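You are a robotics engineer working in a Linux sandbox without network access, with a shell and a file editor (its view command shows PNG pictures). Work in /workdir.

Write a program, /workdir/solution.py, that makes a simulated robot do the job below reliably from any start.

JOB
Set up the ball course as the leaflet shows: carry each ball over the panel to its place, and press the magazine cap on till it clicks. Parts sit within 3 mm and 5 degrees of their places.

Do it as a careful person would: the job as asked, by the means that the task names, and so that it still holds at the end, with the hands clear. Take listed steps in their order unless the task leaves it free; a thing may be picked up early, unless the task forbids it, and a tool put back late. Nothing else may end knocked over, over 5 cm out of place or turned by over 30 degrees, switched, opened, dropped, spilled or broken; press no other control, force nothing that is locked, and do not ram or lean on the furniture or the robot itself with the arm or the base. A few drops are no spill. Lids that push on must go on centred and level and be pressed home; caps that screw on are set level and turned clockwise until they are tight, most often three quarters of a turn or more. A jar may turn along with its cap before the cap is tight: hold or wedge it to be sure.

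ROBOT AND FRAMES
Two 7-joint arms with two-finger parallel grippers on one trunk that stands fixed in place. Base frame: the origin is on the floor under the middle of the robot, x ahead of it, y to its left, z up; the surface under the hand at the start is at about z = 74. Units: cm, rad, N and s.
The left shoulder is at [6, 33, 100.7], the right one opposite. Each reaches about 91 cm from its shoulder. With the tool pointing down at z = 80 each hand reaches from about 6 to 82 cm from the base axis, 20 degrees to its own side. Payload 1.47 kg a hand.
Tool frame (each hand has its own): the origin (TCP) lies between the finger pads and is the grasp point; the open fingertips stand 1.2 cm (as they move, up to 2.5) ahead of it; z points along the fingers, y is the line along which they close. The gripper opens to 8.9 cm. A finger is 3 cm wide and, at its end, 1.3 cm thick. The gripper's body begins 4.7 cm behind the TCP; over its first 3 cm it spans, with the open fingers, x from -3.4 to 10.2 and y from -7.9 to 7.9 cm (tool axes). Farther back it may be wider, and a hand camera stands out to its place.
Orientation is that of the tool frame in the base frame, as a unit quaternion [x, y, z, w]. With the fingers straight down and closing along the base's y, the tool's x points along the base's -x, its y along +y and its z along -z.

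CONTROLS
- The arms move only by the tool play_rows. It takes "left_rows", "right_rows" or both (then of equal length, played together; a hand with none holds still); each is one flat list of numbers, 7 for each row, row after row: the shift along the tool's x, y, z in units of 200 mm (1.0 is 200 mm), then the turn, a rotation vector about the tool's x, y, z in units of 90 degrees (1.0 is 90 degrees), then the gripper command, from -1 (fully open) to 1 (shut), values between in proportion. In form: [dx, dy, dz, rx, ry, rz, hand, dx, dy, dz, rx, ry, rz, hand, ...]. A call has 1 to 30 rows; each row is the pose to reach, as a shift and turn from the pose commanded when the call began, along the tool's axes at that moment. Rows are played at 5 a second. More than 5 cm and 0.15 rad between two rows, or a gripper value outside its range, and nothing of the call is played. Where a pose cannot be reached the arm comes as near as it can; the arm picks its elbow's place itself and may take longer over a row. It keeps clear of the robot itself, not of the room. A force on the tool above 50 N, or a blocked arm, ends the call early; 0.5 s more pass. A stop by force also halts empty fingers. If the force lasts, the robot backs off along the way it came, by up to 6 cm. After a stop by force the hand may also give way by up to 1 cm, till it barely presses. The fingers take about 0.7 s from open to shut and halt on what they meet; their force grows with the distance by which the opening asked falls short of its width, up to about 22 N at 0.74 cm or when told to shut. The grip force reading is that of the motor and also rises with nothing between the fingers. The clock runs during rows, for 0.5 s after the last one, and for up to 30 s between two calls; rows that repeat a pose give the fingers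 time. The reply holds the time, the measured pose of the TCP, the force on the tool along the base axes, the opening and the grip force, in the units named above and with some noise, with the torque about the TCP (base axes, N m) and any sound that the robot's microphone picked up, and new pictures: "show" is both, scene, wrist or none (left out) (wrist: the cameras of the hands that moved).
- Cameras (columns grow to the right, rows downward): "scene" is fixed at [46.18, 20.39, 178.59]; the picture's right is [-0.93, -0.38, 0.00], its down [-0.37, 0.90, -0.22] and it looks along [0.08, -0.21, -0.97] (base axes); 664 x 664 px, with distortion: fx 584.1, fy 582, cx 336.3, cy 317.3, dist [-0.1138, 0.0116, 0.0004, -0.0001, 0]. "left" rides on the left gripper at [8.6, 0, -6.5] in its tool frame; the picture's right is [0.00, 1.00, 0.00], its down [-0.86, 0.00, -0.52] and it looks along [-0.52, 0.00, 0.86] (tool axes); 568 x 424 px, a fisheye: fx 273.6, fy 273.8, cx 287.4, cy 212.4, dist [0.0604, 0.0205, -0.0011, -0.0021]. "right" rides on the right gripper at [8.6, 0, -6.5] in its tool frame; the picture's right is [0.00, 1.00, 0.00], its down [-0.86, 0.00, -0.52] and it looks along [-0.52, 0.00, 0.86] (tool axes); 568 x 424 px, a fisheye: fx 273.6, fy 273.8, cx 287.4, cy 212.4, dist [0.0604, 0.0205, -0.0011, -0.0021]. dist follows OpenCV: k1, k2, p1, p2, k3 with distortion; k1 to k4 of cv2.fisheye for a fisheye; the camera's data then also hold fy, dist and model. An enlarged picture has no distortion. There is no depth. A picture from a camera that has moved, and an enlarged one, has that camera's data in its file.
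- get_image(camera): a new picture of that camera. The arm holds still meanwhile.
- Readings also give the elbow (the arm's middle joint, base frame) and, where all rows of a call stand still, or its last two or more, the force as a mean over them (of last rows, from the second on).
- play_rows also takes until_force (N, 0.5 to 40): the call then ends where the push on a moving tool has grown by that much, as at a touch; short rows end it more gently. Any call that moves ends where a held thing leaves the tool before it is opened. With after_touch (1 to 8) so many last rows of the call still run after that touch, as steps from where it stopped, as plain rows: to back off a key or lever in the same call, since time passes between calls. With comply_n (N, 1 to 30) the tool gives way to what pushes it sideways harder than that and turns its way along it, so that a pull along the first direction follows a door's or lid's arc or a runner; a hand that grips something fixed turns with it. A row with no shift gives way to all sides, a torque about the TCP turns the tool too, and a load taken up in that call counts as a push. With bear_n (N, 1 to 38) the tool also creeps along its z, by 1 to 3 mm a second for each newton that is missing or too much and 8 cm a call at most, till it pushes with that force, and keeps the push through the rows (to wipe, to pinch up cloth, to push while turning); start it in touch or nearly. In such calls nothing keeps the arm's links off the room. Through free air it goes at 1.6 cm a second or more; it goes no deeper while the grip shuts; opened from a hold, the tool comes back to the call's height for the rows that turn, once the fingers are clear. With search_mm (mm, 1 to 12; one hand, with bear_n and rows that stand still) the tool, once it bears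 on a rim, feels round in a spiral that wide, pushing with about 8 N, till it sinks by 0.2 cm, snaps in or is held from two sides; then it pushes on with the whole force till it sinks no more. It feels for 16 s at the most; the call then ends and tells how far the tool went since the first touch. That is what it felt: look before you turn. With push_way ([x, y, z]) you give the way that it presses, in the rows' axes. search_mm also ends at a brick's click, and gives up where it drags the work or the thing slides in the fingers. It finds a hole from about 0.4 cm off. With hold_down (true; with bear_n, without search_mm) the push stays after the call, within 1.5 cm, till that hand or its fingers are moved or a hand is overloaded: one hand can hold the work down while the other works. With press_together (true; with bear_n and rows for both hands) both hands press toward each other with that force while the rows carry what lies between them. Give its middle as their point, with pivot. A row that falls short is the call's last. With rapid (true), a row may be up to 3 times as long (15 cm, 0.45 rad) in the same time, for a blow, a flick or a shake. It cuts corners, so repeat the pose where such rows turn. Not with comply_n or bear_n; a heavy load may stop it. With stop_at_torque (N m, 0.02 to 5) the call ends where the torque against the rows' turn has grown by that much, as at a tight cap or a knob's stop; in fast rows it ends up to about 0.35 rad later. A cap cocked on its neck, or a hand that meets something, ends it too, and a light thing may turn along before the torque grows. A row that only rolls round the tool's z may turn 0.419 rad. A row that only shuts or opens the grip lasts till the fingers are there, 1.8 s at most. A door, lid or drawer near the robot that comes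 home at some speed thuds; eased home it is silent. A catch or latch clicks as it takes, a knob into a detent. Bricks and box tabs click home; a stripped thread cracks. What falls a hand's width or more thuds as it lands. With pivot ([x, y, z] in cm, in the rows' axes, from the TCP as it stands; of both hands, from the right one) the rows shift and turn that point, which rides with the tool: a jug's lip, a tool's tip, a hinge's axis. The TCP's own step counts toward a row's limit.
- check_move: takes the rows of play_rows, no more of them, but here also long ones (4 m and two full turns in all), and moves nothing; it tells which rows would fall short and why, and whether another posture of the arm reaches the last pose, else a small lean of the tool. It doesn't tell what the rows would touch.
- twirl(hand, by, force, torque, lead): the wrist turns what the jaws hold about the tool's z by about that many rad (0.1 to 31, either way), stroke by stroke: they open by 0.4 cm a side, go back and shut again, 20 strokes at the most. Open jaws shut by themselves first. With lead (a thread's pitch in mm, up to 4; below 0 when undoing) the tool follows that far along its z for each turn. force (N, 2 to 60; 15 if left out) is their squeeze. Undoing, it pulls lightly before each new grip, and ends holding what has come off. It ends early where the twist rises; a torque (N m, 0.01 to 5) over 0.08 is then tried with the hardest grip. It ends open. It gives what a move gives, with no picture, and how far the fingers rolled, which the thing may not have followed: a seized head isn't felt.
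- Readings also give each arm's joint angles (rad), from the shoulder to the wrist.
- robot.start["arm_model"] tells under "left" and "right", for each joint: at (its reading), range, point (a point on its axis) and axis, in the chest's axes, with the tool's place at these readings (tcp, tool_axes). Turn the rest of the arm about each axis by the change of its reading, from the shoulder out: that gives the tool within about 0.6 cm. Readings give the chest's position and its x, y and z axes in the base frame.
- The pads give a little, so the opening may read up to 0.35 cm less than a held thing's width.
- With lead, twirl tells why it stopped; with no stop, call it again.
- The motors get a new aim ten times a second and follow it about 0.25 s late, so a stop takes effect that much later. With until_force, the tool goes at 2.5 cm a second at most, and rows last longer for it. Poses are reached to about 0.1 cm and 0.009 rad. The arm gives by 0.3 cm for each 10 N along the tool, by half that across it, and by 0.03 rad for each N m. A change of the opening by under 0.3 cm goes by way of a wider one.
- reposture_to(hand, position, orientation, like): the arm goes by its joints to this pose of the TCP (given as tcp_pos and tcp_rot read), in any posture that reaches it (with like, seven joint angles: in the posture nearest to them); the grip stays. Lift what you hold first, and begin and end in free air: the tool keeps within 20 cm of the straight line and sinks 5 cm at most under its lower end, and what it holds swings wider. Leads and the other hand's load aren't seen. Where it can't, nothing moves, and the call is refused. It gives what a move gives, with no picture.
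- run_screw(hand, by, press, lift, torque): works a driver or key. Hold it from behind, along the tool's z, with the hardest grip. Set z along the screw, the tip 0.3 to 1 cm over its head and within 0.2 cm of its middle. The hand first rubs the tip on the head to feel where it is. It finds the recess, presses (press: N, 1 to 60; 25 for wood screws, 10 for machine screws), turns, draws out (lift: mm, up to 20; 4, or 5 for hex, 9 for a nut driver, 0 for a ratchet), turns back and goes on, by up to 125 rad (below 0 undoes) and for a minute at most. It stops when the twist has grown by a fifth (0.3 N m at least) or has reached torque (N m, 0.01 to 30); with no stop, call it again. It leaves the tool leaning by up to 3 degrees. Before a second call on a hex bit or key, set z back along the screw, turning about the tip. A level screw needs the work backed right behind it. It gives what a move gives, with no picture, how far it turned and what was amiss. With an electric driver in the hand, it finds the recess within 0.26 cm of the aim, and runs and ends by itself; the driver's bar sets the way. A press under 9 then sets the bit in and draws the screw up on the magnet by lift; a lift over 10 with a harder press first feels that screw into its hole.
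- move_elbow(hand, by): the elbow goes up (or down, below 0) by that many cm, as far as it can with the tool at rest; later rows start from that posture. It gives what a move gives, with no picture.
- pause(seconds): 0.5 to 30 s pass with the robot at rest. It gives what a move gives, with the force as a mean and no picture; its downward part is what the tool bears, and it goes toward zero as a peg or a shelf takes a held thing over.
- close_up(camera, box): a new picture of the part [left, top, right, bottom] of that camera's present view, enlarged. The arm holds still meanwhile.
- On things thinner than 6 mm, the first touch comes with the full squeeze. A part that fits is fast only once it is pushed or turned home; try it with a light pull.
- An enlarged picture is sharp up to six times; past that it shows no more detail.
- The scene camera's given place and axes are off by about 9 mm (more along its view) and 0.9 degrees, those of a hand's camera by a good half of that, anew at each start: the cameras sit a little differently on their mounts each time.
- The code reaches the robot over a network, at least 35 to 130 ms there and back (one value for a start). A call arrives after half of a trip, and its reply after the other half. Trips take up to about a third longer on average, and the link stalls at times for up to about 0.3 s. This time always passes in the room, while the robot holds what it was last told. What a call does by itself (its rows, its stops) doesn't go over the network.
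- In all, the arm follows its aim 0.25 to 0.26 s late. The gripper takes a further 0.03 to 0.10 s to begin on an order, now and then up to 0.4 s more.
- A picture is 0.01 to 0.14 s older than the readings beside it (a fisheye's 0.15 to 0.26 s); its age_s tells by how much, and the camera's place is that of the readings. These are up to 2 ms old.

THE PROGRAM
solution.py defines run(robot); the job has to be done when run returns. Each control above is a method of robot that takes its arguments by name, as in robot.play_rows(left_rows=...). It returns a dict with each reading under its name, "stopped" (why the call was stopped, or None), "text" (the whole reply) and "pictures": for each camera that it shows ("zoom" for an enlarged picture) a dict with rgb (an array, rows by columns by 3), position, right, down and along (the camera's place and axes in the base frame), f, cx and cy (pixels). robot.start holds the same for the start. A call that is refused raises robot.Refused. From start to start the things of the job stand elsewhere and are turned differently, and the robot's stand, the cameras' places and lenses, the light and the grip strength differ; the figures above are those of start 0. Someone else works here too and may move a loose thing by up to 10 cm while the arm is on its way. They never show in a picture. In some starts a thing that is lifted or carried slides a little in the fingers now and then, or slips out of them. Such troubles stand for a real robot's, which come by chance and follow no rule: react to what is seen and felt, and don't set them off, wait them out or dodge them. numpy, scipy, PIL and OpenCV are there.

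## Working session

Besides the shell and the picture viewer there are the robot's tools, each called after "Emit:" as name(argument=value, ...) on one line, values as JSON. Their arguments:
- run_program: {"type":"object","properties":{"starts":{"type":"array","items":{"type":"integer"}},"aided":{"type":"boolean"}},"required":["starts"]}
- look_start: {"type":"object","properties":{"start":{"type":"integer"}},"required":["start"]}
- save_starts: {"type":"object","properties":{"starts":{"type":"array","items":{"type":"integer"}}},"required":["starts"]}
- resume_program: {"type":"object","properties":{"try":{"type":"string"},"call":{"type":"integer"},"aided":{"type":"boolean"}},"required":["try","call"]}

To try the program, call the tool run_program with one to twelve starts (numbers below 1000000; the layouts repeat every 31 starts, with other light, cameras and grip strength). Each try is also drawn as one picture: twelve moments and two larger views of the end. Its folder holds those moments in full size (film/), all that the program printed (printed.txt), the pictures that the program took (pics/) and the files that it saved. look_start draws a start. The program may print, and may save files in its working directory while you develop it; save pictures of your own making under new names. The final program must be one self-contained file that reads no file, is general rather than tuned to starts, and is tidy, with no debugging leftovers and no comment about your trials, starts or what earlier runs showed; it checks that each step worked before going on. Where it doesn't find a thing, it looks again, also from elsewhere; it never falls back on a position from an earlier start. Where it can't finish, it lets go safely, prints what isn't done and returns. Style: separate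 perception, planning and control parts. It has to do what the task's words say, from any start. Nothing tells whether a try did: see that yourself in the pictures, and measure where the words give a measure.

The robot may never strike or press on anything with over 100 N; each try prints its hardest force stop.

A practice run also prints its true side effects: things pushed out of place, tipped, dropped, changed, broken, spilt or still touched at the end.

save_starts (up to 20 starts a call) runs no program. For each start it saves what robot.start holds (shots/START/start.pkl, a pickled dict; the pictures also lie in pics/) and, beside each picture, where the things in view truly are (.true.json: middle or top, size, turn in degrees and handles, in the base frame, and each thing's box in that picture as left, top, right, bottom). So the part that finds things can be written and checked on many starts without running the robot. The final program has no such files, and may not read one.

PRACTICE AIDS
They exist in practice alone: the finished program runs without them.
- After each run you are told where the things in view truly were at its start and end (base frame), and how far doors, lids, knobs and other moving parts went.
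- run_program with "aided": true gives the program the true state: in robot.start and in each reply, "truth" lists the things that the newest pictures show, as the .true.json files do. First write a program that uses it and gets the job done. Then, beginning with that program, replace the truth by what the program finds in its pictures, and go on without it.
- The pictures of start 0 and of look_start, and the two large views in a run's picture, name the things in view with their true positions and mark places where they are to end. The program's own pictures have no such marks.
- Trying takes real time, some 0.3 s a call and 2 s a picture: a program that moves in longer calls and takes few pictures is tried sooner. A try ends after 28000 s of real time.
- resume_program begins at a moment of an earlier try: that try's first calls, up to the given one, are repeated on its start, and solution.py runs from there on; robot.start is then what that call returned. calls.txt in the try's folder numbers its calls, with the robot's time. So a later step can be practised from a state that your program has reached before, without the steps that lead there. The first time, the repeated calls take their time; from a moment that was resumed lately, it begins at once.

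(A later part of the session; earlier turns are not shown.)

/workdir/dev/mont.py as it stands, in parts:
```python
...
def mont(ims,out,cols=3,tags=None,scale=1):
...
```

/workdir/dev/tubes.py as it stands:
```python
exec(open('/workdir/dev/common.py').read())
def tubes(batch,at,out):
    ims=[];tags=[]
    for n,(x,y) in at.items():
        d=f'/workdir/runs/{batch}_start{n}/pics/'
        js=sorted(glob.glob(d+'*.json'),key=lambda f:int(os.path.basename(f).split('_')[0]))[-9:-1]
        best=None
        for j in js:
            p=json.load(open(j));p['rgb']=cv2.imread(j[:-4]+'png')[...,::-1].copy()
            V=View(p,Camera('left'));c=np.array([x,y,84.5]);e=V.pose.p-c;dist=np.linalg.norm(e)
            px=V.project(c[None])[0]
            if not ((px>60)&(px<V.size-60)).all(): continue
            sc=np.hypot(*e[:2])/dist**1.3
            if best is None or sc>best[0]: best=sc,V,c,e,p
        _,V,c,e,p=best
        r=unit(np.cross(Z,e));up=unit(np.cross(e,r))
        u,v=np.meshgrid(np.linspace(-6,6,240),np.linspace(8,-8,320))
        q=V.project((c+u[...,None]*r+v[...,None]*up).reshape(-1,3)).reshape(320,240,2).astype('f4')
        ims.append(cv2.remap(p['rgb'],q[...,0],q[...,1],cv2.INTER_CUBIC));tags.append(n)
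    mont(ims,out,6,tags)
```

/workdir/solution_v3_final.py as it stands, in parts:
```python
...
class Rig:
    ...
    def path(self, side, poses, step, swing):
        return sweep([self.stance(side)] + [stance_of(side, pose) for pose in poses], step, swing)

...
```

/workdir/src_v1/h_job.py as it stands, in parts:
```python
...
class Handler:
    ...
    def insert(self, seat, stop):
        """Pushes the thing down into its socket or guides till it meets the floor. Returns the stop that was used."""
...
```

```bash
cd /workdir; cat > /tmp/a.py <<'E'
exec(open('/workdir/dev/common.py').read())
exec(open('/workdir/dev/tubes.py').read())
tubes('057',{418:(65.5,16.6),419:(55.5,11.6),420:(45.5,26.6),421:(60.5,1.5),422:(55.4,16.5),423:(55.5,11.5),424:(60.5,16.5),425:(50.5,16.5),426:(65.5,21.5),427:(55.5,11.5),428:(65.5,11.5),429:(50.5,6.5)},'/workdir/v/t057.png')
ims=[];tags=[]
for b,ns in (('055',range(394,406)),('056',range(406,418)),('057',range(418,430))):
    for n in ns:
        f=cv2.imread(f'/workdir/runs/{b}_start{n}/film.png')[...,::-1]
        ims.append(cv2.resize(f[400:600,1020:1220].copy(),(200,200)));tags.append(n)
mont(ims,'/workdir/v/ends.png',9,tags)
E
python3 -c "import sys;sys.path.insert(0,'.');exec(open('/tmp/a.py').read())"; cmp solution.py solution_v3_final.py && echo same; ls runs/057_start420/film; grep -c Setback runs/05[567]_*/printed.txt | grep -v ':0'
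```

```text
same
00_0s.png
01_23s.png
02_70s.png
03_88s.png
04_138s.png
05_188s.png
06_225s.png
07_276s.png
08_347s.png
09_433s.png
10_537s.png
11_631s.png
runs/055_start394/printed.txt:2
runs/055_start397/printed.txt:1
runs/055_start398/printed.txt:1
runs/056_start407/printed.txt:1
runs/056_start408/printed.txt:2
runs/056_start414/printed.txt:1
runs/056_start417/printed.txt:1
runs/057_start420/printed.txt:3
```

View /workdir/v/t057.png

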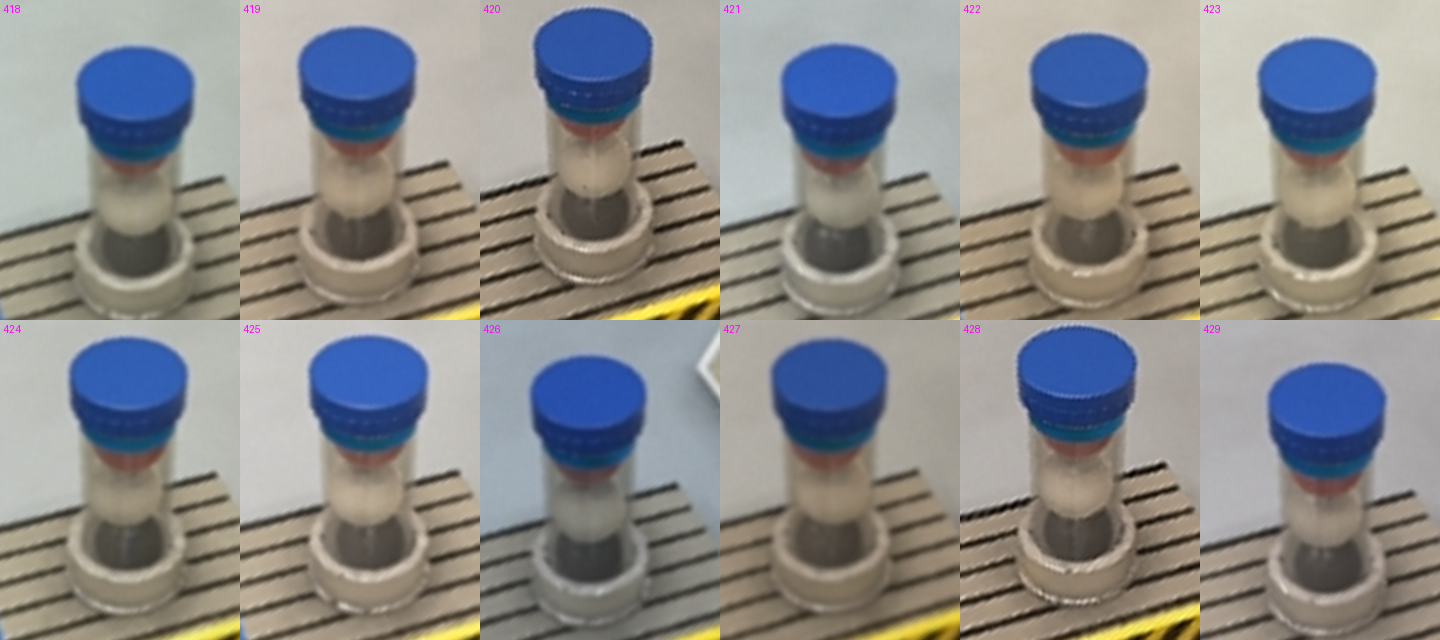

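View /workdir/v/ends.png

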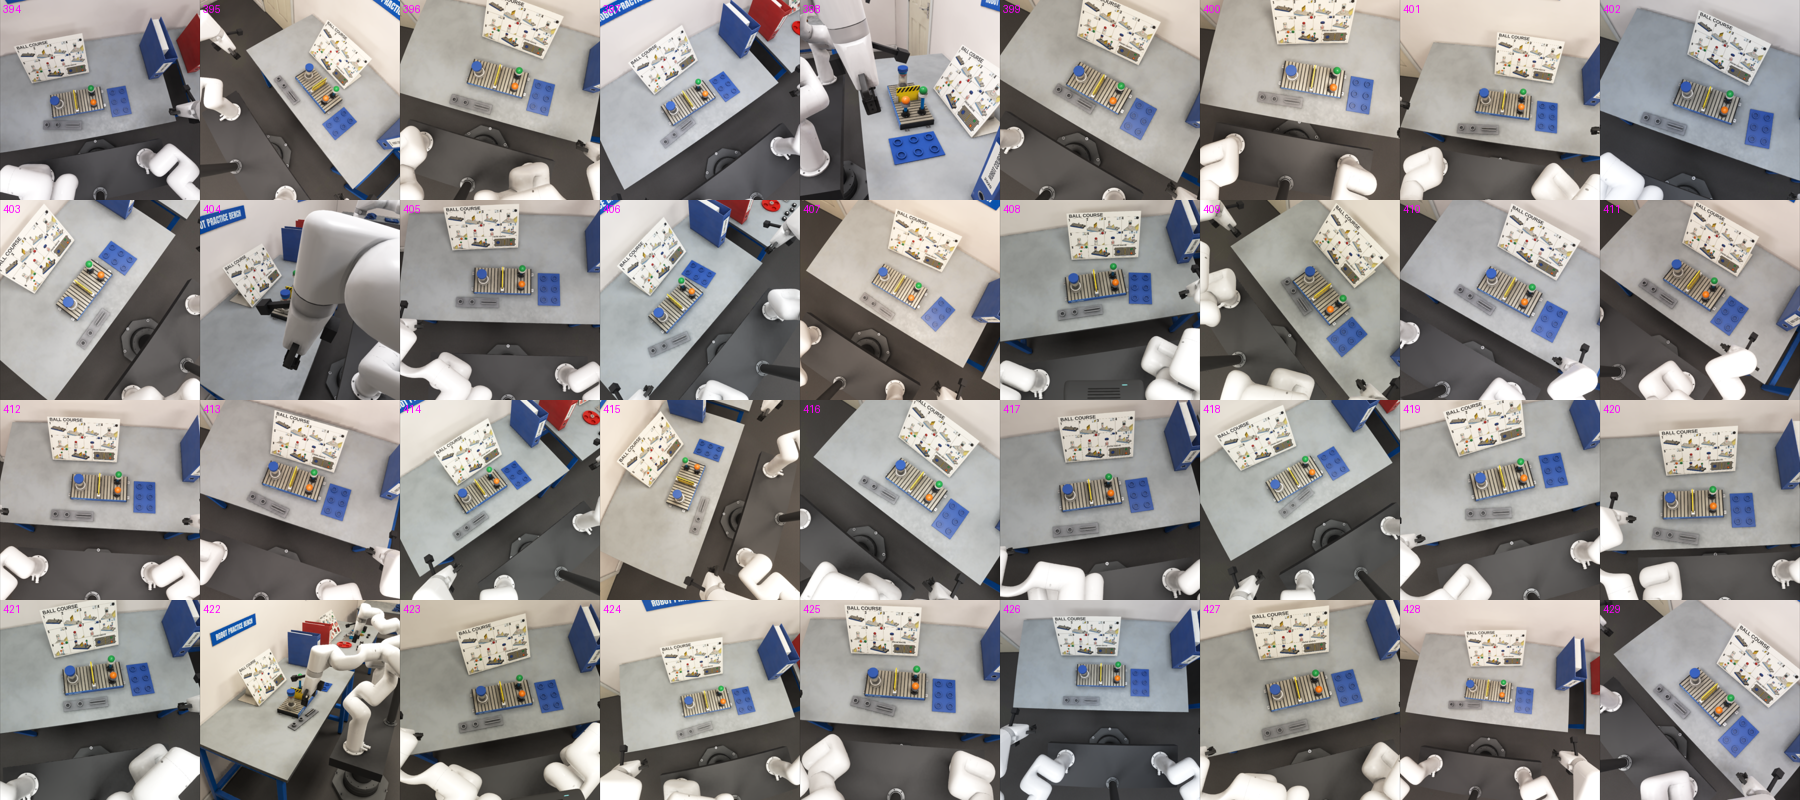

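```bash
cd /workdir; cat > /tmp/a.py <<'E'
exec(open('/workdir/dev/common.py').read())
ims=[];tags=[]
for b,n in (('055',404),('057',422)):
    fs=sorted(glob.glob(f'/workdir/runs/{b}_start{n}/pics/*.png'),key=lambda f:int(os.path.basename(f).split('_')[0]))
    fs=[f for f in fs if 'scene' not in f][-4:-1]
    for f in fs:
        ims.append(cv2.resize(cv2.imread(f)[...,::-1].copy(),(480,360)));tags.append(n)
mont(ims,'/workdir/v/two.png',3,tags)
E
python3 -c "import sys;sys.path.insert(0,'.');exec(open('/tmp/a.py').read())"
sed -n 1,32p solution.py; grep -nEi "trial|start [0-9]|earlier run|debug|practice|aided" solution.py | cut -c1-160; grep -nE "^\s*(import|from) |imwrite|imread|np\.(load|save)|[^_.a-z]open\(" solution.py; grep -n "print(" solution.py | cut -c1-150
```

```text
"""Sets up the ball course shown on the leaflet with a two-armed robot.

The file has six parts: geometry, models of the things, perception, planning, control and the job itself.
Lengths are in cm, forces in N and angles in degrees unless a name says otherwise.
"""
import itertools
from collections import Counter
from contextlib import suppress
from functools import cached_property
from typing import NamedTuple

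import cv2
import numpy as np
from scipy.linalg import block_diag
from scipy.spatial.transform import Rotation

# ======================================================================================
# Geometry
# ======================================================================================

X, Y, Z = np.eye(3)
TABLE = 74.0


def unit(v):
    v = np.asarray(v, float)
    return v / np.maximum(np.linalg.norm(v, axis=-1, keepdims=True), 1e-12)


def turn(axis, degrees):
    return Rotation.from_rotvec(np.radians(degrees) * np.asarray(axis, float)).as_matrix()

251:    it can lie on a level, of which a search tries the best `trials`. A fit leaves it unturned about the axes
258:    trials = 3
359:    rests, trials = [[Pose()], turned(Pose((-HEIGHT / 2, 0, RADIUS), turn(Y, 90)))], 12
382:    rests, trials = [[Pose()], turned(Pose((-HEIGHT / 2, 0, RADIUS), turn(Y, 90)))], 12
394:    round_about, trials = [2], 12
798:    trials = [fit(PANEL, best[1] @ Pose(slip * Y), [view], Spread((1, 1, 1), (1, 1, 3)), (0.6, 0.4, 0.25, 0.15, 0.08))
800:    return max(trials, key=lambda trial: trial[1])
930:        trials = [slide_to_edges(thing, pose, views, blockers, slack, axes) for pose in guesses]
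932:        pose, edges = fit(thing, max(trials, key=lambda trial: trial[0])[1], views, spread, reaches, blockers)
1034:            poses = [rests[k].shifted(floor[nearby[k].argmax()]) for k in np.argsort(-nearby.max(1))[:thing.trials]]
6:import itertools
7:from collections import Counter
8:from contextlib import suppress
9:from functools import cached_property
10:from typing import NamedTuple
12:import cv2
13:import numpy as np
14:from scipy.linalg import block_diag
15:from scipy.spatial.transform import Rotation
2162:        print(f"Setback: {trouble}.")
2257:    print("Not in place: " + ", ".join(map(str, left)) if left else "The ball course is set up.")
```

View /workdir/v/two.png

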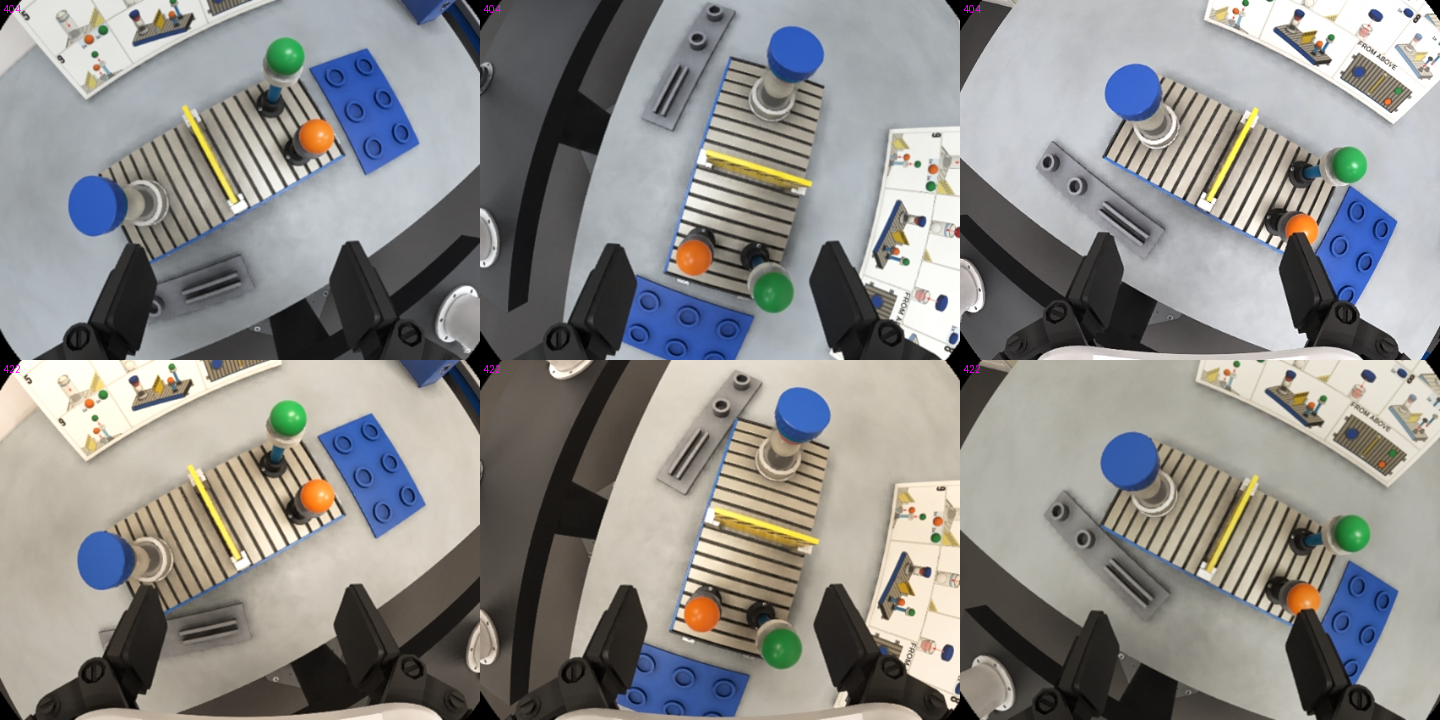

